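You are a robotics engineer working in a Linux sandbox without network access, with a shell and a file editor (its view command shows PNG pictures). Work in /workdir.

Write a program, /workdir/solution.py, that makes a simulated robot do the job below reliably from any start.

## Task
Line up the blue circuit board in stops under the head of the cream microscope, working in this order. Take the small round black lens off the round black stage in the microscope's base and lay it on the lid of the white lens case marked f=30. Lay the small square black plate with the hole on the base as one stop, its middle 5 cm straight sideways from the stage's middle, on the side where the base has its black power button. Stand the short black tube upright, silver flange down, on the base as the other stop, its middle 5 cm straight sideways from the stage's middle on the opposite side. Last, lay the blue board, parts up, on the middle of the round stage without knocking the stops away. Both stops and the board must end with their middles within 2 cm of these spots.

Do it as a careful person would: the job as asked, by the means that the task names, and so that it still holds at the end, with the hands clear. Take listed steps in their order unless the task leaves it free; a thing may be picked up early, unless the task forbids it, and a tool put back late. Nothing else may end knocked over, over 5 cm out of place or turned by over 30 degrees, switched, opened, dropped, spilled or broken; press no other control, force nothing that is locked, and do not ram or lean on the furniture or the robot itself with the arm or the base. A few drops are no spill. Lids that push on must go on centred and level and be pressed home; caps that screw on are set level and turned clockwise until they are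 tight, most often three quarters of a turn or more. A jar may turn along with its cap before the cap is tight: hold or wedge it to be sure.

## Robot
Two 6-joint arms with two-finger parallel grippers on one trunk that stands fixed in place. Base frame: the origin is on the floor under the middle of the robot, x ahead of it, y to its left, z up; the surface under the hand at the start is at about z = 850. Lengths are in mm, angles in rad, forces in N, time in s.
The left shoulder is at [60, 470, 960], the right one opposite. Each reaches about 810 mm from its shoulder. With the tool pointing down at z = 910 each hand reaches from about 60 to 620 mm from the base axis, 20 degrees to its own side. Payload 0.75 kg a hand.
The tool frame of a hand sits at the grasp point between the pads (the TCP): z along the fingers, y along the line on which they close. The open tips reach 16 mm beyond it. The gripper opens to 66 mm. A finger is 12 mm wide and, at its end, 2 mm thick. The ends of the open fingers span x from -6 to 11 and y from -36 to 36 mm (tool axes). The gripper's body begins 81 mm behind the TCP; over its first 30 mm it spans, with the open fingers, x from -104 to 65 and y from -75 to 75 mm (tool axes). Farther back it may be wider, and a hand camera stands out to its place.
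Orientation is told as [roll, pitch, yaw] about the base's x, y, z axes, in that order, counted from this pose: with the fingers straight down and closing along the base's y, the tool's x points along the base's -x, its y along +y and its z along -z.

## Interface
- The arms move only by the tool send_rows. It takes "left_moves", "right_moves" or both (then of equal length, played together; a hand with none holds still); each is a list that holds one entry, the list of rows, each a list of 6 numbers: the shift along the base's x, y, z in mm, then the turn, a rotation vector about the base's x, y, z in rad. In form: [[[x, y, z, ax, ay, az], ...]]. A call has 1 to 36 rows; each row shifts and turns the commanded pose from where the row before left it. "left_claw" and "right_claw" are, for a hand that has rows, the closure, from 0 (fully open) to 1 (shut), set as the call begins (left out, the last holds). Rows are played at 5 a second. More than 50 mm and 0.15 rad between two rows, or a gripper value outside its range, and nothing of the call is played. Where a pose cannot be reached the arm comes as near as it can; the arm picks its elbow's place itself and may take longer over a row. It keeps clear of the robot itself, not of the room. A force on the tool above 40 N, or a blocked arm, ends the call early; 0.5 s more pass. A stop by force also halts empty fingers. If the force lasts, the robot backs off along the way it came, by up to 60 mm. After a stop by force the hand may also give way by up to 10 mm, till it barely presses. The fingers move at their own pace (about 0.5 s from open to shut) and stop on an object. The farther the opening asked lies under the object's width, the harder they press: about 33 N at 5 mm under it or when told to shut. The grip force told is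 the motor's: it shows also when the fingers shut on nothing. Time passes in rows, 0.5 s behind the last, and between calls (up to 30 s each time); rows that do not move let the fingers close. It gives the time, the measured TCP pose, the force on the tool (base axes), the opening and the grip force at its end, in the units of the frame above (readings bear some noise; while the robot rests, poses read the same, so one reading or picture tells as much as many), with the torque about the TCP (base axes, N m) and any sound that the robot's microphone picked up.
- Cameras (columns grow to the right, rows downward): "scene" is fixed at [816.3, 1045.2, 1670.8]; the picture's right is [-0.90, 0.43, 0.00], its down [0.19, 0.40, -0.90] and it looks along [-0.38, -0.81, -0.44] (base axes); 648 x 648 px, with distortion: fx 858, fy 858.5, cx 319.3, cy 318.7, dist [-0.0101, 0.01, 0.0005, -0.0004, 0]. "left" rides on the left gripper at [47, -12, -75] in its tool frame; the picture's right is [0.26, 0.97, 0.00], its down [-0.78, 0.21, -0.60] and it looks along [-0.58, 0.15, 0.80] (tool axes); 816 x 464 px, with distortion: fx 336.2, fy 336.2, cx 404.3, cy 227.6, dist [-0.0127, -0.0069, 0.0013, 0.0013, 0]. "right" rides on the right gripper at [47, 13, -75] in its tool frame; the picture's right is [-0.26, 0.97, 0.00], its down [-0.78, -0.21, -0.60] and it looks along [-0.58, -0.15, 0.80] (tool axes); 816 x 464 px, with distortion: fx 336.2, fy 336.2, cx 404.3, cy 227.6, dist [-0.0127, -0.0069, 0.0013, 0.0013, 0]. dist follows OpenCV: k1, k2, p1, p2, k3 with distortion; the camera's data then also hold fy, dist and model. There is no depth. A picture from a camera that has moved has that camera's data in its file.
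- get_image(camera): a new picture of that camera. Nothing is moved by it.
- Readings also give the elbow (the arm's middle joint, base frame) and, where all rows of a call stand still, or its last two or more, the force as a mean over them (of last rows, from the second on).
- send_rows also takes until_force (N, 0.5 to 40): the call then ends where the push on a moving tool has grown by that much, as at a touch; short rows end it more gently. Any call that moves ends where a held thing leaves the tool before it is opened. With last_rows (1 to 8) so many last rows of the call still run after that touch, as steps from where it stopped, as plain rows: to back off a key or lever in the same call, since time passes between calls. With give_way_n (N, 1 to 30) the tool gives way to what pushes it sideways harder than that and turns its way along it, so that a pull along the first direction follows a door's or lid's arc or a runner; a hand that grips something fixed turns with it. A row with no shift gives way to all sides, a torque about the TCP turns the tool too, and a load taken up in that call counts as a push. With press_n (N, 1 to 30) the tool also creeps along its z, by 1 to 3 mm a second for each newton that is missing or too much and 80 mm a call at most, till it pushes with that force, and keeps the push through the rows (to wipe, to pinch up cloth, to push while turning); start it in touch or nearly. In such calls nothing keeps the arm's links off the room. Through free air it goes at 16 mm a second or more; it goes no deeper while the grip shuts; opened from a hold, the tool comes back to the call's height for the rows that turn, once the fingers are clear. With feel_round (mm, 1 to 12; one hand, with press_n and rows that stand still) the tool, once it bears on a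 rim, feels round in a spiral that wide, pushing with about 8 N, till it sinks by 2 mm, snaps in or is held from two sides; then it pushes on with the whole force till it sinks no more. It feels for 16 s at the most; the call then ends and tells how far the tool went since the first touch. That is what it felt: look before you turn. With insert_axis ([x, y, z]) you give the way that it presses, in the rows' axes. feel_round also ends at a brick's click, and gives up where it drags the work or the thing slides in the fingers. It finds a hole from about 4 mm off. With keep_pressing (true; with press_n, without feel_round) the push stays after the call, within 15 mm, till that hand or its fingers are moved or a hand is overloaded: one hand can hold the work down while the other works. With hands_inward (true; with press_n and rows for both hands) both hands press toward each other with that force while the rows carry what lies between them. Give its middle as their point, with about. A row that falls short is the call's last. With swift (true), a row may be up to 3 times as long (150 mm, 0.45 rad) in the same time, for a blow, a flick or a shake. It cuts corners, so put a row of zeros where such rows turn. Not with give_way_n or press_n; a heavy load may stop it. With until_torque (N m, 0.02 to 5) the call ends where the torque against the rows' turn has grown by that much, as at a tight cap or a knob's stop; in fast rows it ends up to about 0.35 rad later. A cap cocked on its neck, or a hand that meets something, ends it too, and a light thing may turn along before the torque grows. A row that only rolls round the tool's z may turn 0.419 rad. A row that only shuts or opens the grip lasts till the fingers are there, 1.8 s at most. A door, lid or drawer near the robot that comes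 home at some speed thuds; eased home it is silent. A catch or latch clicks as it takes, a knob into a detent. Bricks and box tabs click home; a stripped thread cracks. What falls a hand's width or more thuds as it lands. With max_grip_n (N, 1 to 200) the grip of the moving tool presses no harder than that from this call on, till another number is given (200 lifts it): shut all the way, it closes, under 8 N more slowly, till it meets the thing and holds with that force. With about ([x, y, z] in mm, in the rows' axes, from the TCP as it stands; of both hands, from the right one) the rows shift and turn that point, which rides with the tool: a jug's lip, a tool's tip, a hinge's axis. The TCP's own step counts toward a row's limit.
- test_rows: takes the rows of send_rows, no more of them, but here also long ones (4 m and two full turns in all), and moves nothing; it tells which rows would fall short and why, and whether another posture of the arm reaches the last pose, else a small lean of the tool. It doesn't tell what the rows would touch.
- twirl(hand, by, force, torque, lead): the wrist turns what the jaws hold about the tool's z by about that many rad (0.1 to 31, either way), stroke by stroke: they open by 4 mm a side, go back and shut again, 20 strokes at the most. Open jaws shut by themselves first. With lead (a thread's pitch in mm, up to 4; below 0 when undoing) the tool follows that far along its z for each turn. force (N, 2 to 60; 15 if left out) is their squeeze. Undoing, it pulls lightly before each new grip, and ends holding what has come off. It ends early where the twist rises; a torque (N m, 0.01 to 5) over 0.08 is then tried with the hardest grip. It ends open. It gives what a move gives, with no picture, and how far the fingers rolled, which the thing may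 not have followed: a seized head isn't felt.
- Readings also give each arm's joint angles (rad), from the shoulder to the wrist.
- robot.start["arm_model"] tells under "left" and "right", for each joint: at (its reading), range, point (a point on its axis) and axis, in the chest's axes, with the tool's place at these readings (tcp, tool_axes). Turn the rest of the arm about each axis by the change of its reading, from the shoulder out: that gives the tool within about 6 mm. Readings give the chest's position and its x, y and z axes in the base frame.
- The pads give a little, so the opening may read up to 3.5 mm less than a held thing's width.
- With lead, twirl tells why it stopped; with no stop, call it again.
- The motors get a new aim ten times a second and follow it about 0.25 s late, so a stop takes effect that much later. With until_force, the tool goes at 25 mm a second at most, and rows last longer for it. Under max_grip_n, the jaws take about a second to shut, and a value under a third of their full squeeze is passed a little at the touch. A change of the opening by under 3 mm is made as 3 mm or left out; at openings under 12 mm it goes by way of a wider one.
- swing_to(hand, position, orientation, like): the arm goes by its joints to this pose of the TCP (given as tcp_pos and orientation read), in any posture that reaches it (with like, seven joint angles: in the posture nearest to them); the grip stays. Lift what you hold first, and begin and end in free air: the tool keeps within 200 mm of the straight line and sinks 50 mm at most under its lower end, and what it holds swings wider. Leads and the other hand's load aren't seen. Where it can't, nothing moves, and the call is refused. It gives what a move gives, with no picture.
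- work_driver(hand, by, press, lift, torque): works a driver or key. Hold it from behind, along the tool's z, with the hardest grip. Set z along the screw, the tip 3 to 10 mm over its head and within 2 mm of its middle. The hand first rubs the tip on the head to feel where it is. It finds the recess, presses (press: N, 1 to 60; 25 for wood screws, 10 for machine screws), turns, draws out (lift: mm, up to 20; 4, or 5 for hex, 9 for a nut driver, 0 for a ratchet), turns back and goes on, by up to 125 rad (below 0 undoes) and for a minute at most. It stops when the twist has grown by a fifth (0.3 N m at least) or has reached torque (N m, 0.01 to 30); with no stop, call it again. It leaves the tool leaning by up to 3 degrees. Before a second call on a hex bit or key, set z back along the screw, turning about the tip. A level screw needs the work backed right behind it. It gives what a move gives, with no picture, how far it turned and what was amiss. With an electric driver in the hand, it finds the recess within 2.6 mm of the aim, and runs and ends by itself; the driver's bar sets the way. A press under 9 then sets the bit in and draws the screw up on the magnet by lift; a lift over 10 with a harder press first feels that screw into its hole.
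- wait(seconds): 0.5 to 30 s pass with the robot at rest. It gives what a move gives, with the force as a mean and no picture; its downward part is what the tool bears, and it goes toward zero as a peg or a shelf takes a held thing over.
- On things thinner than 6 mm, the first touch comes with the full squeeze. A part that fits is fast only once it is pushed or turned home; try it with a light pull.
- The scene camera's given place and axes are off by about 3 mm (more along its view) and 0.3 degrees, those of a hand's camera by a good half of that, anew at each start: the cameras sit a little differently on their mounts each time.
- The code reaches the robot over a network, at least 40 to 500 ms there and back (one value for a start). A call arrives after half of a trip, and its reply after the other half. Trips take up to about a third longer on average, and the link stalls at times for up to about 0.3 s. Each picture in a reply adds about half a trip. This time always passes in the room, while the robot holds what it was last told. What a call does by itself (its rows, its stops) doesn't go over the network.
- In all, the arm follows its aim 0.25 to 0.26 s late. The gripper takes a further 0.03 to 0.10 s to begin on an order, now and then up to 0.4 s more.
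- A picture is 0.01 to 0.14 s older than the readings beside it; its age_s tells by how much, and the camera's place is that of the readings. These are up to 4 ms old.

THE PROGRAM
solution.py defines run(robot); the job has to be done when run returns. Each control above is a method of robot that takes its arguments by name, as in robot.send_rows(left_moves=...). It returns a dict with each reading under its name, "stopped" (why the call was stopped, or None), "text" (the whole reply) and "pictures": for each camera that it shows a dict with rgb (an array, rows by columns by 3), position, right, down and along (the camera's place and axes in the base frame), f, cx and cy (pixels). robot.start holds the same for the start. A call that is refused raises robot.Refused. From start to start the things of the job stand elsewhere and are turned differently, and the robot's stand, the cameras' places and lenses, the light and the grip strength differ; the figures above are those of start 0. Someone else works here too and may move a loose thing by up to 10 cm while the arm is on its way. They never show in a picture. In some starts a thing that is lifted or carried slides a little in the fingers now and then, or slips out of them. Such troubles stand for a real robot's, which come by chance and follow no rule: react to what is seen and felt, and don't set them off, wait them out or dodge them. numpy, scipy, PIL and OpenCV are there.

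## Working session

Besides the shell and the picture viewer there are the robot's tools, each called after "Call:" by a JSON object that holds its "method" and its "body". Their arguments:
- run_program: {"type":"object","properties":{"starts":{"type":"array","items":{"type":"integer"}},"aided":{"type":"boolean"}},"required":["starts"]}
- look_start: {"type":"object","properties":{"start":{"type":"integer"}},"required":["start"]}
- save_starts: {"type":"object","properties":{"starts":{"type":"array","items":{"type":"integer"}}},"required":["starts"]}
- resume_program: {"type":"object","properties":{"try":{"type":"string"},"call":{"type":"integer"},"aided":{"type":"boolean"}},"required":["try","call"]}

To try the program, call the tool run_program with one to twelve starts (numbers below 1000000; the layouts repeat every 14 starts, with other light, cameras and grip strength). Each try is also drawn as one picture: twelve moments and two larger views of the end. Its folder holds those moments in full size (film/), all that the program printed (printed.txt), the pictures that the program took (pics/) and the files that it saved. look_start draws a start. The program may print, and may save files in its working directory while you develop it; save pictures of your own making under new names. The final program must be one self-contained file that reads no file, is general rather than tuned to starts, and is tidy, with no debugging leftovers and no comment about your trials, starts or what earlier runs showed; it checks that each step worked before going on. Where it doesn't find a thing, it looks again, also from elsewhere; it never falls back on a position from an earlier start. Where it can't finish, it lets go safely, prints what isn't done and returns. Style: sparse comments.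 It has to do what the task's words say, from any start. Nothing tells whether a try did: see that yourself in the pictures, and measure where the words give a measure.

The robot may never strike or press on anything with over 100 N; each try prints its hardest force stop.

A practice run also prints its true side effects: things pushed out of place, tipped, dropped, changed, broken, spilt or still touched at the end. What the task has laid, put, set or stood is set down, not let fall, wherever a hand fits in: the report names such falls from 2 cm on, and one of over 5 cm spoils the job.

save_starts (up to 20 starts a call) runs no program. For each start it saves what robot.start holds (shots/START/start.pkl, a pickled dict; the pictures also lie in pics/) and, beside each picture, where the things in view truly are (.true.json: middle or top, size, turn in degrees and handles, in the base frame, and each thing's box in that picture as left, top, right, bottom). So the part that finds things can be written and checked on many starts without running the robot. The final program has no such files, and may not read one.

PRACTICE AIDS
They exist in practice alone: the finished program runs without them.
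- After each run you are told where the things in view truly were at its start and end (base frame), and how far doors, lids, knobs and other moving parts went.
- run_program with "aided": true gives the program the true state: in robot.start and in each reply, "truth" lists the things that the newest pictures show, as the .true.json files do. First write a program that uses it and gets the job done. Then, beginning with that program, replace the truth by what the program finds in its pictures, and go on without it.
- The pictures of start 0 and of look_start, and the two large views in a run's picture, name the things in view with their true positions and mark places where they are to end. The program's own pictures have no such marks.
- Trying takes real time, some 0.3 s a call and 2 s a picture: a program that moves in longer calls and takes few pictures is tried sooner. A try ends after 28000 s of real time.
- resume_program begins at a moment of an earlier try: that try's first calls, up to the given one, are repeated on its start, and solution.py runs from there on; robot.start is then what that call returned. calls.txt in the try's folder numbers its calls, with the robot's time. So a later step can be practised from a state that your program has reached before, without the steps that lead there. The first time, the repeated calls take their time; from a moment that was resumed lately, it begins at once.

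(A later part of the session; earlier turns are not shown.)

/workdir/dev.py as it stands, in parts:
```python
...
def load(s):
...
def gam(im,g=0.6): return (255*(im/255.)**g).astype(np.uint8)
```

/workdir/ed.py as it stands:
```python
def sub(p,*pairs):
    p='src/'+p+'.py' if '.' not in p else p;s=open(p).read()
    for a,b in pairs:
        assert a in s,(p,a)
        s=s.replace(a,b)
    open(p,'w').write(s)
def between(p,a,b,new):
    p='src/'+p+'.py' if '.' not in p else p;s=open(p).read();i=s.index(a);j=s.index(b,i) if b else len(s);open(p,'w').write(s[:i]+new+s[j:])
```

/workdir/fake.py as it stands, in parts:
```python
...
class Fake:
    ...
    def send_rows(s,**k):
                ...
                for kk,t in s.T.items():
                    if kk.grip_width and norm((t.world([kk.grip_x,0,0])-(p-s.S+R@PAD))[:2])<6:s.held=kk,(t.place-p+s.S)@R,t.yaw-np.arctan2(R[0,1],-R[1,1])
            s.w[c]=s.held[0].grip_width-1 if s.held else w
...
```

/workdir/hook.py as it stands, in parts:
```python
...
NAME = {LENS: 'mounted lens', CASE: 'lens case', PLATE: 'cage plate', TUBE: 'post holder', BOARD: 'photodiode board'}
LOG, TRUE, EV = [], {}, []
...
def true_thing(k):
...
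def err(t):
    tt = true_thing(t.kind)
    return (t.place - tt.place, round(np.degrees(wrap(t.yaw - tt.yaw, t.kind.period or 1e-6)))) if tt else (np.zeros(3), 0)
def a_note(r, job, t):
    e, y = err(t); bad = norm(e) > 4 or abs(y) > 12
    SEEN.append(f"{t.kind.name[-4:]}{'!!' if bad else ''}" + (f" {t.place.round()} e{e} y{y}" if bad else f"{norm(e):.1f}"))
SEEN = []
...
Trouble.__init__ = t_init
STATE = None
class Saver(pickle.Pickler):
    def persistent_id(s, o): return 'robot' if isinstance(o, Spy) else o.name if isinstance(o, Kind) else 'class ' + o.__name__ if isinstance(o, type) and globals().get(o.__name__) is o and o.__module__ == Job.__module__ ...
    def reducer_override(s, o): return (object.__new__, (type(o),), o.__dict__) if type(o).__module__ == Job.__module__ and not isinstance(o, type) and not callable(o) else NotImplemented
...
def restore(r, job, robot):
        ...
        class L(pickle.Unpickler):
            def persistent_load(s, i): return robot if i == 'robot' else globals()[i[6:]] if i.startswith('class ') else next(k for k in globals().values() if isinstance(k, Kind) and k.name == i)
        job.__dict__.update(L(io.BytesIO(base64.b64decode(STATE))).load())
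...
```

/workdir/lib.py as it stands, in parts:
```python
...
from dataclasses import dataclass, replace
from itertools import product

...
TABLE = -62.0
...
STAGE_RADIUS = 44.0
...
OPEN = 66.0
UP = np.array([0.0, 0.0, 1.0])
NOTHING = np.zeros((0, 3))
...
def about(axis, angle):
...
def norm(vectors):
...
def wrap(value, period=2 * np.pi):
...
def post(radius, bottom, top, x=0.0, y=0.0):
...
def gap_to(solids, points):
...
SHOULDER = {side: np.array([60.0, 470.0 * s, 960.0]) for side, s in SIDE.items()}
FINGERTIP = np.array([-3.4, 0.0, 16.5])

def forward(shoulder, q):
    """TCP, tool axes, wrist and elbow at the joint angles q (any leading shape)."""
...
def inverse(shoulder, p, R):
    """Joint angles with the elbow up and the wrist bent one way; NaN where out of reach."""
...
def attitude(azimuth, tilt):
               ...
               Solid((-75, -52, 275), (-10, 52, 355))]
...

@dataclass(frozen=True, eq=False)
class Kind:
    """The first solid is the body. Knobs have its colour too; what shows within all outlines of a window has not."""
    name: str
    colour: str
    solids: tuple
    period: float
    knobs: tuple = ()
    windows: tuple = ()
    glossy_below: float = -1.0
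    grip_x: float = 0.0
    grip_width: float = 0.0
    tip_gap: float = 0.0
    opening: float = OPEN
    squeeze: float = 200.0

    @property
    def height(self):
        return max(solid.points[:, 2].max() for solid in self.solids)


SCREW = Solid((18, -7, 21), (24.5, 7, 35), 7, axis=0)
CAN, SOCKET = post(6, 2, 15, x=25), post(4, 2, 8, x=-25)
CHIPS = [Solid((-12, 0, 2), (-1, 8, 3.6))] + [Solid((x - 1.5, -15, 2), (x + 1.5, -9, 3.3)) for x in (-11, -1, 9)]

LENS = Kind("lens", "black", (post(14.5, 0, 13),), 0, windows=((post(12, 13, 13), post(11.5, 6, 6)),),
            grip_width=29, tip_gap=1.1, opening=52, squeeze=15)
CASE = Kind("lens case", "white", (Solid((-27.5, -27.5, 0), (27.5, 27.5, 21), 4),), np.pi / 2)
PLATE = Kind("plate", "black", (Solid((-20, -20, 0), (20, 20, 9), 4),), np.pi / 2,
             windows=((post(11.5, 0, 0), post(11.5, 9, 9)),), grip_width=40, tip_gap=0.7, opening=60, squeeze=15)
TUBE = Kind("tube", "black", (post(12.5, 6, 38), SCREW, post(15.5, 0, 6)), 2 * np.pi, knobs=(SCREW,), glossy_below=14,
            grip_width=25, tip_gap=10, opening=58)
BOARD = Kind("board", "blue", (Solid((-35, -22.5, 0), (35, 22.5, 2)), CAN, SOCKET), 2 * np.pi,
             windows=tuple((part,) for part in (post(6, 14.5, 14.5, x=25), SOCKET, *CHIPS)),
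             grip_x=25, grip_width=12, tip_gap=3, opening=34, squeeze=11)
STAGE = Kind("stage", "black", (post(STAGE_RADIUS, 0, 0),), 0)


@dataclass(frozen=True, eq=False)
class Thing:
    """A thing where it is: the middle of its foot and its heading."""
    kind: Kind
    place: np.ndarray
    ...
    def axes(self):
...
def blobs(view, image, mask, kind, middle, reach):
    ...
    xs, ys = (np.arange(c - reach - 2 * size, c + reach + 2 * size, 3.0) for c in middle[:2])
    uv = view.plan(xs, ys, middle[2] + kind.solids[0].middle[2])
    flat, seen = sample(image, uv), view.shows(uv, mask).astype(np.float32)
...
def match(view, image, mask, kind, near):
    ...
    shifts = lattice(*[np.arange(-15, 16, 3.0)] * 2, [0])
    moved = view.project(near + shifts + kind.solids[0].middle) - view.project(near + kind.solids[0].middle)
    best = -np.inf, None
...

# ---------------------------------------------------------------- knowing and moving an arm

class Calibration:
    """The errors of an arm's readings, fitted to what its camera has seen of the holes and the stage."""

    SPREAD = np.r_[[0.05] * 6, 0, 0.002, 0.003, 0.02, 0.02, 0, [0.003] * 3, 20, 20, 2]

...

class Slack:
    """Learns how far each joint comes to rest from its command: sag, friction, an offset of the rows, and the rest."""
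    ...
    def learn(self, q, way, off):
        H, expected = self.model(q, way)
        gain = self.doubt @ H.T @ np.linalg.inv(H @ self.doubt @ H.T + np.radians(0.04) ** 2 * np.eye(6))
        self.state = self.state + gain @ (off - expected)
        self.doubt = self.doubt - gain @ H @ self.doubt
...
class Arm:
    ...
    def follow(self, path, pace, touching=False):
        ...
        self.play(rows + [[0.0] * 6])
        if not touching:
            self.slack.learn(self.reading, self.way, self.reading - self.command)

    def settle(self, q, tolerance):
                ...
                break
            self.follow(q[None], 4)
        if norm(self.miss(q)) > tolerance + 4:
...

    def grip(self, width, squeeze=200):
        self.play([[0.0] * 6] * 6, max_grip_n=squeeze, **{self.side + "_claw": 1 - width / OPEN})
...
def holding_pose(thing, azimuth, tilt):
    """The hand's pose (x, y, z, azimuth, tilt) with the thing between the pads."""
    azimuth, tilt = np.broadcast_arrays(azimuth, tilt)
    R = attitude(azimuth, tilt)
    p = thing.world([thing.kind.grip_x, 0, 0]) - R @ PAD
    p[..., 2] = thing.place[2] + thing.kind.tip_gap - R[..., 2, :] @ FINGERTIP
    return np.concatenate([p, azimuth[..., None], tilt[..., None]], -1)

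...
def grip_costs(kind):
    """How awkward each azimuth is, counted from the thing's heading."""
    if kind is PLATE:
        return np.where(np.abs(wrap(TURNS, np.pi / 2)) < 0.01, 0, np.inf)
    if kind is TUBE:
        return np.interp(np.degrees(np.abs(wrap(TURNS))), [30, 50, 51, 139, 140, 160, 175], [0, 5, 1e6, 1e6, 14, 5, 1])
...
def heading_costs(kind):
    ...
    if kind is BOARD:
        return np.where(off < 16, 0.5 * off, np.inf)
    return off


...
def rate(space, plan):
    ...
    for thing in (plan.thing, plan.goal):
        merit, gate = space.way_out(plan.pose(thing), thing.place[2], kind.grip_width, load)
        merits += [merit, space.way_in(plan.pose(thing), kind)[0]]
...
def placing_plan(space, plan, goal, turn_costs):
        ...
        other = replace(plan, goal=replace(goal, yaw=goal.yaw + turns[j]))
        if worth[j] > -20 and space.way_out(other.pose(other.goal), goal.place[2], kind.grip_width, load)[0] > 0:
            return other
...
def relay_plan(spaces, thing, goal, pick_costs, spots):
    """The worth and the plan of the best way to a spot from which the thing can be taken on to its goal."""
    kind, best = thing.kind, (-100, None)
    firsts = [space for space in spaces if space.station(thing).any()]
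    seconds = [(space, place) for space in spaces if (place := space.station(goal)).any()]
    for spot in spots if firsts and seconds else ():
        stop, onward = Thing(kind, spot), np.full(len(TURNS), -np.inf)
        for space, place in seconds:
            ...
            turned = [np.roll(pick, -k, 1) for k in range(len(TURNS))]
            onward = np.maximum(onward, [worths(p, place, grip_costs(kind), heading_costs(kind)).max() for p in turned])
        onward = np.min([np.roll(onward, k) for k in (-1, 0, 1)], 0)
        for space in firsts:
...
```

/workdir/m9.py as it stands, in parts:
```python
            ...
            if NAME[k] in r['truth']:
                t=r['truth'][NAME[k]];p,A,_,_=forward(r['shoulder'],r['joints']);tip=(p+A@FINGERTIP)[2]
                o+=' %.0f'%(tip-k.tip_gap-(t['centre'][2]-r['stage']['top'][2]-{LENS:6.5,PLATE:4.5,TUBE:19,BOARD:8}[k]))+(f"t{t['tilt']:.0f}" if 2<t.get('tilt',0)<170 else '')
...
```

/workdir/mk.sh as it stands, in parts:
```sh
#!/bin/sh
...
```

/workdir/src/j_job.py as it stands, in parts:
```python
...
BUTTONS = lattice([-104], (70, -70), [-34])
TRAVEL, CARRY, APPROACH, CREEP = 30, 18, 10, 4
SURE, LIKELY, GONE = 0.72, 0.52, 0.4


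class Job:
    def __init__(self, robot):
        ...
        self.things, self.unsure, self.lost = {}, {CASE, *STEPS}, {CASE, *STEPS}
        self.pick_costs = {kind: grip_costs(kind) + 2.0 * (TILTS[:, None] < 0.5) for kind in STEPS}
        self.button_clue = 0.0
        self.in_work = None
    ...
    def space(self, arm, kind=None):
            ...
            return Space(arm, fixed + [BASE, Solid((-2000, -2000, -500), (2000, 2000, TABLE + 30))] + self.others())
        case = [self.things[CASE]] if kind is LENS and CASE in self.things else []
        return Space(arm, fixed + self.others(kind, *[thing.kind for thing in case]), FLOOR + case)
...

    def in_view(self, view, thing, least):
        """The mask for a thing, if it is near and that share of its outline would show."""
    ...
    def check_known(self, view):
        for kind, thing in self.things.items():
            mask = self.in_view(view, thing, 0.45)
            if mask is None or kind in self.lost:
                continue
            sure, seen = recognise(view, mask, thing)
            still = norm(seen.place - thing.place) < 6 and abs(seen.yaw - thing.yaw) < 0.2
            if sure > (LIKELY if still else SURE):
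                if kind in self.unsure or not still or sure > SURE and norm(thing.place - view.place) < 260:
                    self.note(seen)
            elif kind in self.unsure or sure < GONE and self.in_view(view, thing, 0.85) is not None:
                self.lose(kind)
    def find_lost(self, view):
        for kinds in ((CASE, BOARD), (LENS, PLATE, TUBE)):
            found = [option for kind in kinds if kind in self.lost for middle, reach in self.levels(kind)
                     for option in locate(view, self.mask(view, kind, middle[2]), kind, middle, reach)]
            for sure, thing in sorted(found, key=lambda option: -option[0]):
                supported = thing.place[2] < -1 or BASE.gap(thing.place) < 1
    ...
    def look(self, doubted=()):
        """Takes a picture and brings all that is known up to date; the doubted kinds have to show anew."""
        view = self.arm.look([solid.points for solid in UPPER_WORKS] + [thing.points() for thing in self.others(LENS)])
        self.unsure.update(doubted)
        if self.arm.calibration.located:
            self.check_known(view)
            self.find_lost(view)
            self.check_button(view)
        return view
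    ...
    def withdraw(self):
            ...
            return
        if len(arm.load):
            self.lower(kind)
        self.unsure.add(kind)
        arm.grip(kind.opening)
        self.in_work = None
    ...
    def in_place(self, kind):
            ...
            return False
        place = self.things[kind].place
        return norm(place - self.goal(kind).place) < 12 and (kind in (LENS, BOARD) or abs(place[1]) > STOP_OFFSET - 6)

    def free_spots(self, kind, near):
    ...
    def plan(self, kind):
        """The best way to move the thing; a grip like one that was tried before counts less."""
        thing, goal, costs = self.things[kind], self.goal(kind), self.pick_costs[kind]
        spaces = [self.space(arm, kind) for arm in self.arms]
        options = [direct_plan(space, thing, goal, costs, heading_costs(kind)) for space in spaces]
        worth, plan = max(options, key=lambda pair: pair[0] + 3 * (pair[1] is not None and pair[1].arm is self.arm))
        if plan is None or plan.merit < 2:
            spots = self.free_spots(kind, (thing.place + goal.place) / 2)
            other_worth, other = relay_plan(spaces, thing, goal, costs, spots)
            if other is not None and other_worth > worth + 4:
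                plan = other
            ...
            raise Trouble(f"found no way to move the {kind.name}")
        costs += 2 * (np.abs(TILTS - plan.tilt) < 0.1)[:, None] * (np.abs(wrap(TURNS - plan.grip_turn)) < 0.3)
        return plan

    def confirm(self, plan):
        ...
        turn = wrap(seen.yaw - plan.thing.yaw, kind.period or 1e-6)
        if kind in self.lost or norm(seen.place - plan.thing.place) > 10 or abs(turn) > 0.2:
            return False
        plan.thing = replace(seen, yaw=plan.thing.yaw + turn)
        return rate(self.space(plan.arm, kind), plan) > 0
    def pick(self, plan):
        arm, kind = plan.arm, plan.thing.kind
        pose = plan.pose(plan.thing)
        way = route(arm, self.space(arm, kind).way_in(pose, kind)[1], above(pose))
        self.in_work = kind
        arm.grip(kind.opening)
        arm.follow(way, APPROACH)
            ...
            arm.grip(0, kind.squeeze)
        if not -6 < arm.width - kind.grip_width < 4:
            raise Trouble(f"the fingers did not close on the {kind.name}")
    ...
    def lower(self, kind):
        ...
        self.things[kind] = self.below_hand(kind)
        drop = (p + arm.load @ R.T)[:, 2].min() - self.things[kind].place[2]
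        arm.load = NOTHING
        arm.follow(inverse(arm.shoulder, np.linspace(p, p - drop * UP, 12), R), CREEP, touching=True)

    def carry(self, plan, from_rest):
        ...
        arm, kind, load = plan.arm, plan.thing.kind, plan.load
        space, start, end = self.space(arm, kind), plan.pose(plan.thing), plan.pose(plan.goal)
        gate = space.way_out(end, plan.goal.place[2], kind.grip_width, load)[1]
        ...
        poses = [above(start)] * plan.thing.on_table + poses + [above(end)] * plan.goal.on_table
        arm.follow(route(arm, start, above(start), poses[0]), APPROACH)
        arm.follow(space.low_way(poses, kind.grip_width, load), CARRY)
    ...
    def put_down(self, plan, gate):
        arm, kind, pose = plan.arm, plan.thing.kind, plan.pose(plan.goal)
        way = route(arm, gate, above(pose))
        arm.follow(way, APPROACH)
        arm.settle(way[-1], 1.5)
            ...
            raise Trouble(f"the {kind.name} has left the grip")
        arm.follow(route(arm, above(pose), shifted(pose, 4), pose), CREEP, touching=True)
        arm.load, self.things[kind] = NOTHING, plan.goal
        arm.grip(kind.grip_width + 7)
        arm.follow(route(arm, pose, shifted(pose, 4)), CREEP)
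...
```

```bash
cd /workdir && python3 - <<'E'
import pickle,glob,numpy as np
for run in sorted(glob.glob('runs/0[01]*')):
    try:R=pickle.load(open(run+'/looks.pkl','rb'))
    except Exception: continue
    for name in ('post holder','photodiode board','cage plate','mounted lens'):
        idx=[i for i,r in enumerate(R) if name in r['truth'] and r['truth'][name].get('tilt',0)>20 and r['width']>60]
        if idx:
            t=R[idx[-1]]['truth'][name];print(run[5:],name,idx[:3],len(idx),np.array(t['centre'])-R[idx[-1]]['stage']['top'],'yaw',t['yaw'],'tilt',t['tilt'],t['foot_top_z'])
E
cat sh.py; cat t3.py | head -20; cat dev.py
```

```text
010_start6 photodiode board [20, 21, 22] 14 [-520.  -58. -907.] yaw 66.0 tilt 171 [-9.0, 19.0]
011_start6 post holder [17, 18, 19] 45 [ 54. -25.  13.] yaw -94.0 tilt 97 [903.0, 947.0]
013_start106 cage plate [27, 28, 32] 5 [ 1. 51.  4.] yaw -90.0 tilt 180 [912.0, 921.0]
013_start107 photodiode board [24, 25, 26] 16 [-116. -219.  -57.] yaw -168.0 tilt 171 [841.0, 869.0]
016_start144 post holder [25, 26, 27] 38 [ 21. -49.  13.] yaw 9.0 tilt 97 [903.0, 947.0]
019_start144 post holder [44] 1 [-202.   12.  -44.] yaw 64.0 tilt 96 [841.0, 895.0]
019_start6 post holder [75] 1 [-262.  -72.  -49.] yaw -135.0 tilt 97 [841.0, 885.0]
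019_start9 post holder [37] 1 [-211. -221.  -44.] yaw -37.0 tilt 96 [841.0, 895.0]
"""sh.py KIND:run#idx[@x,y,z] ... crops with the outline coloured by support"""
from cr import *
import re
ims=[];cache={}
for a in sys.argv[1:]:
    k,rn,st,idx,at=re.match(r'(\w+):(\d+)_(\d+)#(\d+)@?(.*)',a).groups();k=globals()[k];run=f'runs/{int(rn):03d}_start{st}'
    if run not in cache: cache={run:list(stuff(run))}
    i,r,v,j=cache[run][int(idx)]
    if at:
        p=np.array(eval(at),float);j.unsure={LENS,PLATE,TUBE,BOARD,CASE};m=j.mask(v,k,p[2]);s,f=fit(v,m,k,p)
    else: t=j.things[k];m=j.mask(v,k,t.place[2]);s,f=recognise(v,m,t)
    N=240;half=55;c=v.project(f.world([0,0,k.height/2]));sc=half*v.focus[0]/((f.place-v.place)@v.axes[:,2])
    im=gam(crop(v,f,half,N),.7).copy();_,uv,n,d=outline(v,f);su,seen=edge_support(v,v.unlike[k.colour],m,uv,n,max(1.3*v.focus[0]/norm(f.place-v.place),1.8))
    for u,x,y in zip(uv,su,seen): cv2.circle(im,tuple(np.round(((u-c+sc)*N/2/sc)*8).astype(int)),9,(0,int(255*max(x,0)),int(255*(1-max(x,0)))) if y else (255,0,0),-1,cv2.LINE_AA,3)
    cv2.putText(im,f'{a[:18]} {s:.2f} d{norm(f.place-v.place):.0f}',(2,12),0,.42,(0,255,255),1);ims.append(im)
cv2.imwrite('v/a.png',mont(ims,6,1))
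from lib import *
from dev import load,mont,gam
import pickle,time,sys
np.set_printoptions(precision=1,suppress=True,linewidth=200)
NAME={LENS:'mounted lens',CASE:'lens case',PLATE:'cage plate',TUBE:'post holder',BOARD:'photodiode board'}
def truth(T,S):
    o={}
    for k,n in NAME.items():
        if n in T:
            t=T[n];y=np.radians(t['yaw']);p=np.r_[t['centre'][:2],t['foot_top_z'][0]]-S
            if k is TUBE:p=p-4.5*heading(y)
            o[k]=Thing(k,p,y)
    return o
def draw(im,v,t,col):
    _,uv,n=outline(v,t)
    for u in uv: cv2.circle(im,tuple(np.round(u*8).astype(int)),6,col,-1,cv2.LINE_AA,3)
if __name__=='__main__':
  for s in map(int,sys.argv[1:]):
    D=pickle.load(open(f'runs/004_start{s}/log.pkl','rb'));side=D['side'];S=D['S'];TT=truth(load(s)[1],S);cal=Calibration(side,np.r_[S[:2]+[9,-7],0]);co,cR=camera_mount(side);ims=[]
    P=[b for b in D['log'] if 'pic' in b][::2]
import json,pickle,numpy as np,cv2
from mont import mont
def load(s):
    d=pickle.load(open(f'shots/{s}/start.pkl','rb'))
    T={}
    for c in ('scene','right','left'):
        for t in json.load(open(f'shots/{s}/pics/000_{c}.true.json'))['things']:
            T.setdefault(t['name'],t)
    return d,T
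def Rof(p): 
    R=np.array([p['right'],p['down'],p['along']],float)
    u,_,vt=np.linalg.svd(R); return u@vt
def proj(p,X):
    X=np.asarray(X,float).reshape(-1,3)
    c=(X-np.array(p['position']))@Rof(p).T
    x,y=c[:,0]/c[:,2],c[:,1]/c[:,2]
    k1,k2,p1,p2,k3=p['dist']; r=x*x+y*y; g=1+k1*r+k2*r*r
    xd=x*g+2*p1*x*y+p2*(r+2*x*x); yd=y*g+p1*(r+2*y*y)+2*p2*x*y
    return np.c_[p['f']*xd+p['cx'],p['fy']*yd+p['cy']]
def virtual(p,target,fov_mm,n,up=(0,0,1)):
    """re-render the picture as a camera looking at target, upright"""
    o=np.array(p['position'],float); a=np.array(target,float)-o; D=np.linalg.norm(a); a/=D
    r=np.cross(a,up); r/=np.linalg.norm(r); dn=np.cross(a,r)
    f=n*D/fov_mm
    u,v=np.meshgrid(np.arange(n)-n/2,np.arange(n)-n/2)
    X=o+(a*f+u[...,None]*r+v[...,None]*dn)
    m=proj(p,X).reshape(n,n,2).astype(np.float32)
    im=cv2.remap(np.ascontiguousarray(p['rgb'][...,::-1]),m[...,0],m[...,1],cv2.INTER_CUBIC)
    return im,dict(position=o,right=r,down=dn,along=a,f=f,fy=f,cx=n/2,cy=n/2,dist=np.zeros(5))
def line(im,p,P,col=(0,255,0),closed=False):
    q=proj(p,P); cv2.polylines(im,[np.round(q*16).astype(np.int32)],closed,col,1,cv2.LINE_AA,4)
def box(im,p,lo,hi,R=np.eye(3),t=np.zeros(3),col=(0,255,0)):
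    c=np.array([[x,y,z] for x in(lo[0],hi[0]) for y in(lo[1],hi[1]) for z in(lo[2],hi[2])],float)@R.T+t
    for a,b in[(0,1),(2,3),(4,5),(6,7),(0,2),(1,3),(4,6),(5,7),(0,4),(1,5),(2,6),(3,7)]: line(im,p,c[[a,b]],col)
def circ(im,p,c,r,n=(0,0,1),col=(0,255,0)):
    n=np.array(n,float);n/=np.linalg.norm(n);a=np.cross(n,[0.3,1,0.01]);a/=np.linalg.norm(a);b=np.cross(n,a)
    t=np.linspace(0,2*np.pi,40)[:,None]; line(im,p,np.array(c)+r*(np.cos(t)*a+np.sin(t)*b),col)
def gam(im,g=0.6): return (255*(im/255.)**g).astype(np.uint8)
```

```bash
cd /workdir && cat cr.py; python3 - <<'E'
from lk import *
ims=[]
for run,name,idx in (('019_start144','post holder',[44]),('019_start9','post holder',[37]),('019_start6','post holder',[75]),('016_start144','post holder',[25,26,42,43]),('011_start6','post holder',[17]),('013_start107','photodiode board',[24,25,26,27]),('010_start6','photodiode board',[20,21])):
    for i,(r,v) in enumerate(views('runs/'+run)):
        if i in idx and r['stage']:
            S=np.array(r['stage']['top']);c=np.array(r['truth'][name]['centre'])-S
            uv=v.project(c);s=60*v.focus[0]/((c-v.place)@v.axes[:,2]);N=250
            M=np.array([[2*s/N,0,uv[0]-s],[0,2*s/N,uv[1]-s]])
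            im=gam(cv2.warpAffine(v.rgb[...,::-1].astype(np.uint8),M,(N,N),flags=cv2.INTER_CUBIC|cv2.WARP_INVERSE_MAP),.7).copy();cv2.putText(im,f'{run[1:3]}_{run[9:]}#{i}',(3,14),0,.5,(0,255,255),1);ims.append(im)
cv2.imwrite('v/a.png',mont(ims,5,1))
E
```

```text
"""crops of a kind at its true pose: cr.py kindname glob n seed"""
from t4 import *
def crop(v,t,half=42,size=150):
    c=v.project(t.world([0,0,t.kind.height/2]));s=half*v.focus[0]/((t.place-v.place)@v.axes[:,2])
    M=np.array([[2*s/size,0,c[0]-s],[0,2*s/size,c[1]-s]])
    return cv2.warpAffine(v.rgb[...,::-1].astype(np.uint8),M,(size,size),flags=cv2.INTER_CUBIC|cv2.WARP_INVERSE_MAP)
if __name__=='__main__':
    k=globals()[sys.argv[1]];ims=[];rng=np.random.default_rng(int(sys.argv[4]))
    for run in [r for a in sys.argv[2].split(',') for r in sorted(glob.glob('runs/'+a))]:
        for i,r,v,j in stuff(run):
            t=j.things.get(k)
            if t is None or NAME[k] not in r['truth']:continue
            if v.shows(outline(v,t)[1],j.mask(v,k,t.place[2])).mean()>.6 and norm(t.place-v.place)<400:
                im=gam(crop(v,t,{LENS:26,TUBE:36,PLATE:36}.get(k,46)),.7).copy();cv2.putText(im,f'{run[6:8]}_{run[14:]}#{i}',(2,10),0,.35,(0,255,0),1);ims.append(im)
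    print(len(ims));ims=[ims[i] for i in sorted(rng.choice(len(ims),int(sys.argv[3]),replace=False))]
    cv2.imwrite('v/a.png',mont(ims,10,1))
```

View /workdir/v/a.png

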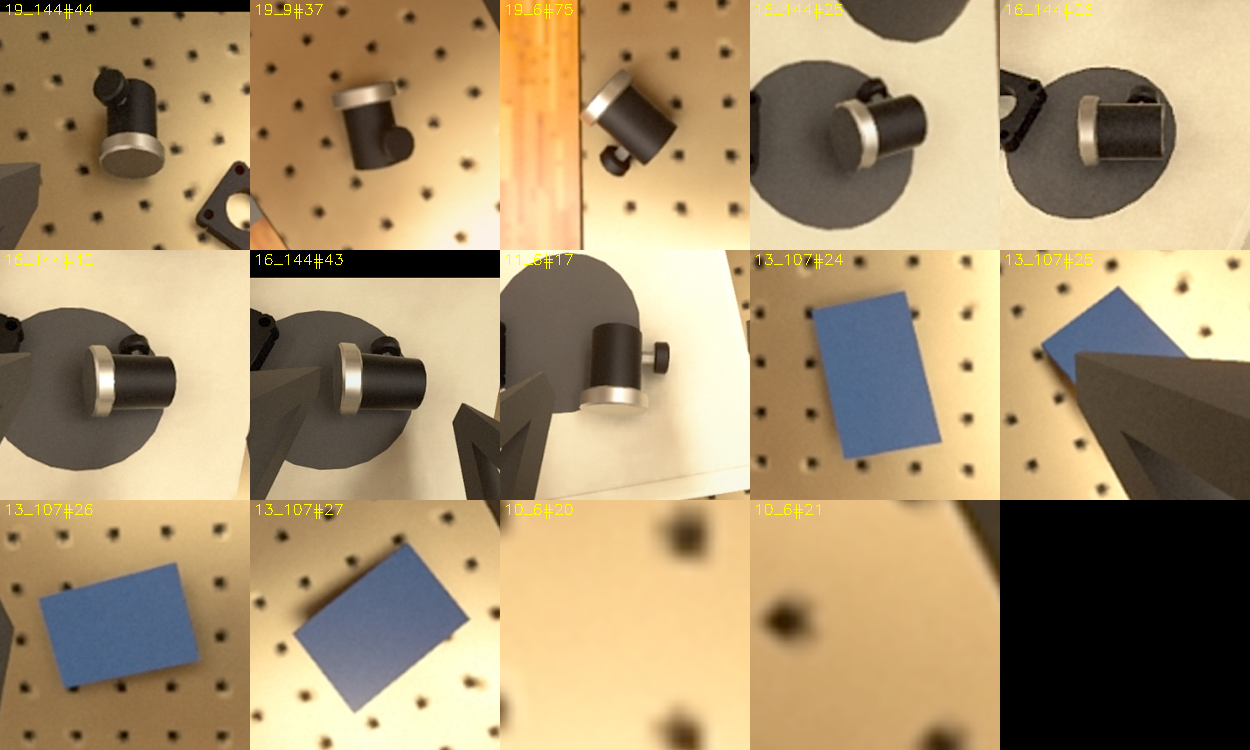

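```bash
cd /workdir && cp -r src old/src_v4 && python3 - <<'E'
from ed import *
sub('b_kin',('FINGERTIP = np.array([-3.4, 0.0, 16.5])','FINGERTIP = np.array([[-3.4, 0.0, 16.5], [9.0, 0.0, 16.0]])'))
between('c_room','@dataclass(frozen=True, eq=False)\nclass Kind','SCREW =','''@dataclass(frozen=True, eq=False)
class Kind:
    """A thing's shape and grip for one way of resting. Kinds of the same name count as equal.

    The first solid is the body. Knobs have its colour too; what shows within all outlines of a window has not.
    """
    name: str
    colour: str
    solids: tuple
    period: float
    knobs: tuple = ()
    windows: tuple = ()
    glossy_below: float = -1.0
    lean: tuple = (0.0, 0.0)
    grip_at: tuple = (0.0, 0.0, 0.0)
    grip_width: float = 0.0
    tip_gap: float = 0.0
    opening: float = OPEN
    squeeze: float = 200.0
    slide: float = 0.0
    swing: float = 0.0

    def __eq__(self, other):
        return self.name == other.name

    def __hash__(self):
        return hash(self.name)

    @property
    def fallen(self):
        return any(self.lean)

    @cached_property
    def points(self):
        return np.vstack([solid.points for solid in self.solids])

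    @cached_property
    def rest(self):
        """The turn and the shift that bring the solids to rest over the origin."""
        pitch, spin = np.radians(self.lean)
        R = about(1, -pitch) @ about(2, spin)
        return R, -np.r_[R[:2] @ self.solids[0].middle, (self.points @ R[2]).min()]

    @property
    def middle(self):
        return self.rest[0] @ self.solids[0].middle + self.rest[1]


''')
sub('c_room',
('grip_width=25, tip_gap=10, opening=58)','grip_width=25, tip_gap=10, opening=58, slide=12)'),
('grip_x=25, grip_width=12','grip_at=(25, 0, 0), grip_width=12'),
('''STAGE = Kind("stage", "black", (post(STAGE_RADIUS, 0, 0),), 0)
''','''STAGE = Kind("stage", "black", (post(STAGE_RADIUS, 0, 0),), 0)

# A lying tube is taken by its flange, and the hand swings over to stand it up.
LYING_TUBE = replace(TUBE, glossy_below=-1, grip_at=(0, 0, 4), grip_width=31, tip_gap=8, opening=62, slide=0)
FALLEN = {TUBE: [replace(LYING_TUBE, lean=(96 if spin else 70, spin)) for spin in (0, *range(72, 289, 27))]}
RIGHTED = {TUBE: replace(LYING_TUBE, tip_gap=1, swing=np.radians(-96))}
'''))
between('c_room','    @property\n    def axes(self):',None,'''    @property
    def on_table(self):
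        return bool(self.place[2] < TABLE + 1)

    def world(self, points):
        turn, shift = self.kind.rest
        return (points @ turn.T + shift) @ about(2, self.yaw).T + self.place

    def points(self):
        return self.world(self.kind.points)

    def gap(self, points):
        turn, shift = self.kind.rest
        return gap_to(self.kind.solids, ((points - self.place) @ about(2, self.yaw) - shift) @ turn)


''')
sub('a_base',('from itertools import product','from functools import cached_property\nfrom itertools import product'))
sub('f_find',('middle[2] + kind.solids[0].middle[2]','middle[2] + kind.middle[2]'),
('view.project(near + shifts + kind.solids[0].middle) - view.project(near + kind.solids[0].middle)','view.project(near + shifts + kind.middle) - view.project(near + kind.middle)'))
sub('i_plan',
('''    azimuth, tilt = np.broadcast_arrays(azimuth, tilt)
    R = attitude(azimuth, tilt)
    p = thing.world([thing.kind.grip_x, 0, 0]) - R @ PAD
    p[..., 2] = thing.place[2] + thing.kind.tip_gap - R[..., 2, :] @ FINGERTIP
''','''    azimuth, tilt = np.broadcast_arrays(azimuth, tilt + thing.kind.swing)
    R = attitude(azimuth, tilt)
    p = thing.world(thing.kind.grip_at) - R @ PAD
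    p[..., 2] = thing.place[2] + thing.kind.tip_gap - (R[..., 2, :] @ FINGERTIP.T).min(-1)
'''),
('''    if kind is PLATE:
        return np.where(np.abs(wrap(TURNS, np.pi / 2)) < 0.01, 0, np.inf)
''','''    if kind.fallen:
        return np.interp(np.degrees(np.abs(wrap(TURNS))), [0, 10, 11], [0, 6, 1e6])
    if kind is PLATE:
        return np.where(np.abs(wrap(TURNS, np.pi / 2)) < 0.01, 0, np.inf)
'''),
('''        return np.where(off < 16, 0.5 * off, np.inf)
    return off
''','''        return np.where(off < 16, 0.5 * off, np.inf)
    return np.zeros(len(TURNS))
'''),
('''    @property
    def load(self):
        pose = self.pose(self.thing)
        return (self.thing.points()[::2] - pose[:3]) @ attitude(*pose[3:])
''','''    def raised(self, thing):
        """The pose with room below for the thing to slide down in the fingers."""
        return shifted(self.pose(thing), thing.kind.slide)

    @property
    def load(self):
        pose, points = self.pose(self.thing), self.thing.points()
        return (np.vstack([points[::3], points[1::3] - self.thing.kind.slide * UP]) - pose[:3]) @ attitude(*pose[3:])
'''),
('merit, gate = space.way_out(plan.pose(thing), thing.place[2]','merit, gate = space.way_out(plan.raised(thing), thing.place[2]'),
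('space.way_out(other.pose(other.goal), goal.place[2]','space.way_out(other.raised(other.goal), goal.place[2]'),
('''            onward = np.maximum(onward, [worths(p, place, grip_costs(kind), heading_costs(kind)).max() for p in turned])
''','''            onward = np.maximum(onward, [worths(p, place, *costs).max() for p in turned])
'''),
('''    kind, best = thing.kind, (-100, None)
''','''    kind, best = thing.kind, (-100, None)
    costs = grip_costs(kind), heading_costs(goal.kind)
    if kind.fallen:
        pick_costs = np.minimum(pick_costs, np.roll(pick_costs, len(TURNS) // 2, -1))
'''))
sub('h_arm',
('''        H, expected = self.model(q, way)
        gain = self.doubt @ H.T @ np.linalg.inv(H @ self.doubt @ H.T + np.radians(0.04) ** 2 * np.eye(6))
''','''        H, expected = self.model(q, way)
        gain = self.doubt @ H.T @ np.linalg.inv(H @ self.doubt @ H.T + np.radians(0.04) ** 2 * np.eye(6))
'''))
E
grep -n "height\b" src/*.py | grep -v "def \|heights"; grep -n "\.axes" src/*.py | grep -v "view\.\|self.axes\|grid" | head
```

```text
src/e_fit.py:36:    height = view.place[2] - TABLE
src/e_fit.py:37:    middle, half = view.place + view.axes[:, 2] * height, np.clip(1.3 * height, 160, 300)
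src/e_fit.py:82:    """A camera's axes and height, its place counted from some hole, and the covariance of the six."""
src/i_plan.py:109:        """Poses at carrying height from which a thing may go down to the pose, or to which it may come up."""
src/i_plan.py:118:        """The merit of the best way for a held thing between the pose and carrying height, and its gate."""
src/j_job.py:209:            return Thing(LENS, self.things[CASE].place + CASE.height * UP)
```

```bash
cd /workdir && python3 - <<'E'
from ed import *
sub('i_plan',
('''        pose, points = self.pose(self.thing), self.thing.points()
        return (np.vstack([points[::3], points[1::3] - self.thing.kind.slide * UP]) - pose[:3]) @ attitude(*pose[3:])
''','''        pose, points = self.pose(self.thing), self.thing.points()
        points[points[:, 2] < self.thing.place[2] + 1, 2] -= self.thing.kind.slide
        return (points - pose[:3]) @ attitude(*pose[3:])
'''))
sub('h_arm',
('''        if not touching:
            self.slack.learn''','''        if not touching and (pace > APPROACH or norm(self.miss(path[-1])) < 8):
            self.slack.learn'''),
('class Slack:','TRAVEL, CARRY, APPROACH, CREEP = 30, 18, 10, 4\n\n\nclass Slack:') if 0 else ('self.follow(q[None], 4)','self.follow(q[None], CREEP)'),
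('''    def grip(self, width''','''    def come_down(self, path):
        """Goes down the path in stretches, until it ends or something holds the hand up; tells how far up."""
        heights = forward(self.shoulder, path)[0][:, 2]
        stretches = np.ceil((heights - heights[-1]) / 13 - 0.01).clip(1)
        for stretch in np.unique(stretches)[::-1]:
            part = path[stretches == stretch]
            self.follow(part, CREEP, touching=True)
            if self.miss(part[-1])[2] > 5:
                break
        return self.miss(path[-1])[2]

    def grip(self, width'''))
sub('g_cal',('''# ---------------------------------------------------------------- knowing and moving an arm

''','''# ---------------------------------------------------------------- knowing and moving an arm

TRAVEL, CARRY, APPROACH, CREEP = 30, 18, 10, 4


'''))
sub('j_job',
('TRAVEL, CARRY, APPROACH, CREEP = 30, 18, 10, 4\n',''),
('''        self.pick_costs = {kind: grip_costs(kind) + 2.0 * (TILTS[:, None] < 0.5) for kind in STEPS}
''','''        self.handled = set()
        self.tried = {kind: np.zeros((len(TILTS), len(TURNS))) for kind in STEPS}
'''),
('''        case = [self.things[CASE]] if kind is LENS and''','''        case = [self.things[CASE]] if kind == LENS and'''),
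('''    def in_view(self, view, thing, least):''','''    def rests(self, kind):
        """The ways in which a thing may be lying."""
        return [rest for rest in STEPS + (CASE,) if rest == kind] + FALLEN.get(kind, []) * (kind in self.handled)

    def in_view(self, view, thing, least):'''),
('''        for kind, thing in self.things.items():
            mask = self.in_view(view, thing, 0.45)
            if mask is None or kind in self.lost:
                continue
            sure, seen = recognise(view, mask, thing)
            still = norm(seen.place - thing.place) < 6 and abs(seen.yaw - thing.yaw) < 0.2
''','''        for kind, thing in self.things.items():
            mask = self.in_view(view, thing, 0.45)
            if mask is None or kind in self.lost:
                continue
            sure, seen = recognise(view, mask, thing)
            if kind in self.unsure and sure < 0.9:
                rivals = [fit(view, mask, rest, thing.place) for rest in self.rests(kind) if rest is not thing.kind]
                sure, seen = best_of([(sure, seen)] + [rival for rival in rivals if rival[0] > sure + 0.05])
            still = norm(seen.place - thing.place) < 6 and abs(wrap(seen.yaw - thing.yaw)) < 0.2
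'''),
('''            found = [option for kind in kinds if kind in self.lost for middle, reach in self.levels(kind)
                     for option in locate(view, self.mask(view, kind, middle[2]), kind, middle, reach)]
''','''            found = []
            for kind in (kind for kind in kinds if kind in self.lost):
                for middle, reach in self.levels(kind):
                    mask = self.mask(view, kind, middle[2])
                    found += [option for rest in self.rests(kind) for option in locate(view, mask, rest, middle, reach)]
'''),
('''        view = self.arm.look([solid.points for solid in UPPER_WORKS] + [thing.points() for thing in self.others(LENS)])
        self.unsure.update(doubted)
''','''        self.unsure.update(doubted)
        if not self.arm.looks_down:
            return None
        view = self.arm.look([solid.points for solid in UPPER_WORKS] + [thing.points() for thing in self.others(LENS)])
'''),
('''        if len(arm.load):
            self.lower(kind)
        self.unsure.add(kind)
''','''        if len(arm.load):
            self.lower(kind)
        self.unsure.add(kind)
'''),
('self.things[CASE].place + CASE.height * UP','self.things[CASE].place + CASE.points[:, 2].max() * UP'),
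('''        place = self.things[kind].place
        return norm(place - self.goal(kind).place) < 12 and (kind in (LENS, BOARD) or abs(place[1]) > STOP_OFFSET - 6)
''','''        thing = self.things[kind]
        leaves_room = kind in (LENS, BOARD) or abs(thing.place[1]) > STOP_OFFSET - 6
        return norm(thing.place - self.goal(kind).place) < 12 and leaves_room and not thing.kind.fallen
'''),
('''        """The best way to move the thing; a grip like one that was tried before counts less."""
        thing, goal, costs = self.things[kind], self.goal(kind), self.pick_costs[kind]
        spaces = [self.space(arm, kind) for arm in self.arms]
        options = [direct_plan(space, thing, goal, costs, heading_costs(kind)) for space in spaces]
        worth, plan = max(options, key=lambda pair: pair[0] + 3 * (pair[1] is not None and pair[1].arm is self.arm))
        if plan is None or plan.merit < 2:
            spots = self.free_spots(kind, (thing.place + goal.place) / 2)
            other_worth, other = relay_plan(spaces, thing, goal, costs, spots)
''','''        """The best way to take the thing to its goal, or first to right it. A grip that was tried counts less."""
        thing, goals = self.things[kind], [self.goal(kind)]
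        if thing.kind.fallen:
            goals = [Thing(RIGHTED[kind], spot) for spot in self.free_spots(kind, thing.place)[:3]]
        costs = grip_costs(thing.kind) + 2.0 * (TILTS[:, None] < 0.5) + self.tried[kind]
        spaces = [self.space(arm, kind) for arm in self.arms]
        options = [direct_plan(space, thing, goal, costs, heading_costs(goal.kind))
                   for space in spaces for goal in goals]
        worth, plan = max(options, key=lambda pair: pair[0] + 3 * (pair[1] is not None and pair[1].arm is self.arm))
        if plan is None or plan.merit < 2:
            spots = self.free_spots(kind, (thing.place + goals[0].place) / 2)
            other_worth, other = relay_plan(spaces, thing, goals[0], costs, spots)
'''),
('''        costs += 2 * (np.abs(TILTS - plan.tilt) < 0.1)[:, None] * (np.abs(wrap(TURNS - plan.grip_turn)) < 0.3)
''','''        self.tried[kind] += 2 * np.outer(np.abs(TILTS - plan.tilt) < 0.1, np.abs(wrap(TURNS - plan.grip_turn)) < 0.3)
'''),
('''        if kind in self.lost or norm(seen.place - plan.thing.place) > 10 or abs(turn) > 0.2:
            return False
''','''        changed = norm(seen.place - plan.thing.place) > 10 or abs(turn) > 0.2 or seen.kind.fallen != kind.fallen
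        if kind in self.lost or changed:
            return False
'''),
('''        pose = plan.pose(plan.thing)
        arm.follow(route(arm, above(pose), shifted(pose, 3)), CREEP)
''','''        pose = plan.pose(plan.thing)
        self.handled.add(kind)
        arm.follow(route(arm, above(pose), shifted(pose, 3)), CREEP)
'''),
('''        if not -6 < arm.width - kind.grip_width < 4:''','''        if abs(arm.width - kind.grip_width + 0.5) > 4.5:'''),
('''        drop = (p + arm.load @ R.T)[:, 2].min() - self.things[kind].place[2]
        arm.load = NOTHING
        arm.follow(inverse(arm.shoulder, np.linspace(p, p - drop * UP, 12), R), CREEP, touching=True)
''','''        drop = (p + arm.load @ R.T)[:, 2].min() + kind.slide - self.things[kind].place[2]
        arm.load = NOTHING
        arm.come_down(inverse(arm.shoulder, np.linspace(p, p - drop * UP, 40), R))
'''),
('space, start, end = self.space(arm, kind), plan.pose(plan.thing), plan.pose(plan.goal)','space, start, end = self.space(arm, kind), plan.raised(plan.thing), plan.raised(plan.goal)'),
('arm.follow(route(arm, start, above(start), poses[0]), APPROACH)','arm.follow(route(arm, plan.pose(plan.thing), above(start), poses[0]), APPROACH)'),
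('''        way = route(arm, gate, above(pose))
''','''        over = above(plan.raised(plan.goal))
        way = route(arm, gate, over)
'''),
('''        arm.follow(route(arm, above(pose), shifted(pose, 4), pose), CREEP, touching=True)
        arm.load, self.things[kind] = NOTHING, plan.goal
''','''        short = arm.come_down(route(arm, over, shifted(plan.raised(plan.goal), 4), pose))
        pose = shifted(pose, short * (short > 5))
        arm.load, self.things[kind] = NOTHING, plan.goal
'''),
)
sub('h_arm',('''    @property
    def anchored(self):''','''    @property
    def looks_down(self):
        return self.calibration.camera(self.reading)[1][2, 2] < -0.5

    @property
    def anchored(self):'''))
E
sed -n '/def put_down/,/def parking_plan/p' src/j_job.py
```

```text
    def put_down(self, plan, gate):
        arm, kind, pose = plan.arm, plan.thing.kind, plan.pose(plan.goal)
        over = above(plan.raised(plan.goal))
        way = route(arm, gate, over)
        arm.follow(way, APPROACH)
        arm.settle(way[-1], 1.5)
        self.look()
        if not self.holds():
            raise Trouble(f"the {kind.name} has left the grip")
        short = arm.come_down(route(arm, over, shifted(plan.raised(plan.goal), 4), pose))
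        pose = shifted(pose, short * (short > 5))
        arm.load, self.things[kind] = NOTHING, plan.goal
        arm.grip(kind.grip_width + 7)
        arm.follow(route(arm, pose, shifted(pose, 4)), CREEP)
        arm.grip(kind.opening)
        arm.follow(route(arm, shifted(pose, 4), above(pose), self.space(arm, kind).way_in(pose, kind)[1]), APPROACH)
        self.in_work = None
        arm.grip(OPEN)
        self.look({kind})

    def deliver(self, plan):
        """Brings the held thing to its goal or, if that fails, to a free spot."""
        kind, space = plan.thing.kind, self.space(plan.arm, plan.thing.kind)
        for attempt in range(6):
            try:
                gate = self.carry(plan, attempt == 0)
                onto_case = kind is LENS and not plan.goal.on_table
                self.look({CASE} if onto_case else ())
                if onto_case and (CASE in self.unsure or norm(self.goal(LENS).place - plan.goal.place) > 10):
                    self.search(CASE)
                    space = self.space(plan.arm, kind)
                    plan = (placing_plan(space, plan, self.goal(LENS), heading_costs(LENS))
                            or self.parking_plan(space, plan))
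                    continue
                if onto_case:
                    plan.goal = replace(plan.goal, place=self.goal(LENS).place)
                return self.put_down(plan, gate)
            except Trouble as trouble:
                if not len(plan.arm.load):
                    raise
                plan.arm.grip(0, kind.squeeze)
                if not self.holds():
                    raise
                print(f"Trying again: {trouble}")
                if attempt >= 3:
                    plan = self.parking_plan(space, plan)

    def parking_plan(self, space, plan):
```

```bash
cd /workdir && python3 - <<'E'
from ed import *
between('h_arm','    def come_down(self, path):','    def grip(self, width','''    def come_down(self, path):
        """Goes down the path in stretches, until it ends or something holds the hand up; tells how far up."""
        path = paced(path, 1)
        depth = np.ptp(forward(self.shoulder, path)[0][:, 2])
        for stretch in np.array_split(path, max(round(depth / 8.5), 1)):
            self.follow(stretch, CREEP, touching=True)
            if self.miss(stretch[-1])[2] > 4.5:
                return self.miss(path[-1])[2]
        return 0.0

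''')
sub('j_job',('''        short = arm.come_down(route(arm, over, shifted(plan.raised(plan.goal), 4), pose))
        pose = shifted(pose, short * (short > 5))
        arm.load, self.things[kind] = NOTHING, plan.goal
''','''        pose = shifted(pose, arm.come_down(route(arm, over, shifted(plan.raised(plan.goal), 4), pose)))
        arm.load = NOTHING
        self.things[kind] = replace(plan.goal, kind=self.rests(kind)[0]) if plan.goal.kind.swing else plan.goal
'''),('np.linspace(p, p - drop * UP, 40)','np.linspace(p, p - drop * UP, 12)'))
sub('hook.py',('''    tt = true_thing(t.kind)
''','''    tt = true_thing(t.kind); T = TRUE.get(NAME[t.kind])
    if tt and (t.kind.fallen or 20 < T.get('tilt', 0) and t.kind in FALLEN):
        e = t.world((4.5, 0, 19) if t.kind == TUBE else (0, 0, 8)) - T['centre'] + np.array(TRUE['microscope stage']['top'])
        return e, 0 if t.kind.fallen == (T.get('tilt', 0) > 20) else 99
'''),
('''{'!!' if bad else ''}"''','''{t.kind.lean if t.kind.fallen else ''}{'!!' if bad else ''}"'''),
("o.name if isinstance(o, Kind) else","'kind %d' % [k is o for k in KINDS].index(True) if isinstance(o, Kind) else"),
("next(k for k in globals().values() if isinstance(k, Kind) and k.name == i)","KINDS[int(i[5:])]"),
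("STATE = None\n","STATE = None\nKINDS = [CASE, *STEPS, *RIGHTED.values(), *[k for v in FALLEN.values() for k in v]]\n"))
sub('m9.py',('A@FINGERTIP','A@FINGERTIP[0]'))
sub('fake.py',('t.world([kk.grip_x,0,0])','t.world(kk.grip_at)'))
E
cat > exp5.py <<'E'

# ======== experiment: lay the tube down, have it stood up, and again
LAY = replace(TUBE, swing=np.radians(-96), tip_gap=9, slide=0)
def work(job):
    job.set_out(); job.use(job.arm); job.search(CASE, *STEPS)
    rng = np.random.default_rng(int(job.robot.start['right_tcp_pos'][0] * 10)); S = np.array(TRUE['microscope stage']['top'])
    def state(): t = TRUE['post holder']; return f"{(np.array(t['centre']) - S).round()}t{t.get('tilt', 0)}"
    for n in range(ROUNDS):
        out = ''
        for attempt in range(12):
            try:
                job.withdraw()
                if job.arm.width < OPEN - 1: job.arm.grip(OPEN)
                job.search(TUBE); t = job.things[TUBE]
                if TUBE in job.unsure: print(out, 'lost', state()); return
                if t.kind.fallen:
                    out += f' {state()}:{t.kind.lean[1]}y{np.degrees(wrap(t.yaw)):.0f}'; job.move(TUBE)
                elif out: break
                else:
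                    for _ in range(30):
                        spot = np.array([rng.uniform(-230, -140), rng.uniform(-160, 160), TABLE])
                        if gap_to(job.others(TUBE), spot + 5 * UP) < 40: continue
                        turn = np.abs(wrap(TURNS - rng.uniform(0, 7))) * 8
                        plan = best_of(direct_plan(job.space(a, TUBE), t, Thing(LAY, spot), grip_costs(TUBE) + 50 * (TILTS[:, None] < .7), turn) for a in job.arms)[1]
                        if plan and plan.merit > 3 and plan.tilt > .7: break
                    job.plan = lambda k: plan
                    try: job.move(TUBE)
                    finally: del job.plan
                    job.lose(TUBE); job.search(TUBE)
                    for _ in range(2): job.unsure.add(TUBE); job.look_at(job.things[TUBE].points())
            except Trouble as e: out += ' [' + str(e)[:70] + ']'
        print(out, '=>', state())
ROUNDS = 4
Job.work = work; Job.undone = lambda j: []
E
./mk.sh dev && cat exp5.py >> solution.py; export OMP_NUM_THREADS=1 OPENBLAS_NUM_THREADS=1; timeout 300 python3 fake.py 0 6 0.0 0.0 0.0
```

```text
0 0 ok t233 looks27 cpu4 gap12.6 works@34 [8, 10, 12, 9] lensr later tuber oardr [] []
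1 1 ok t237 looks26 cpu3 gap5.3 works@27 [8, 3, 12, 9] lensr later tuber oardr [] []
2 2 ok t260 looks30 cpu5 gap11.0 works@11 [8, 12, 12, 11] lensr later tuber oardr [] []
3 3 ok t250 looks26 cpu4 gap5.3 plate@17 [3, 9, 12, 9] lensr later tuber oardr [] []
4 4 ok t225 looks24 cpu4 gap5.4 tube@24 [8, 3, 8, 9] lensl latel tubel oardl [] []
5 5 ok t232 looks25 cpu4 gap12.6 works@33 [8, 10, 12, 9] lensr later tuber oardr [] []
6 of 6
```

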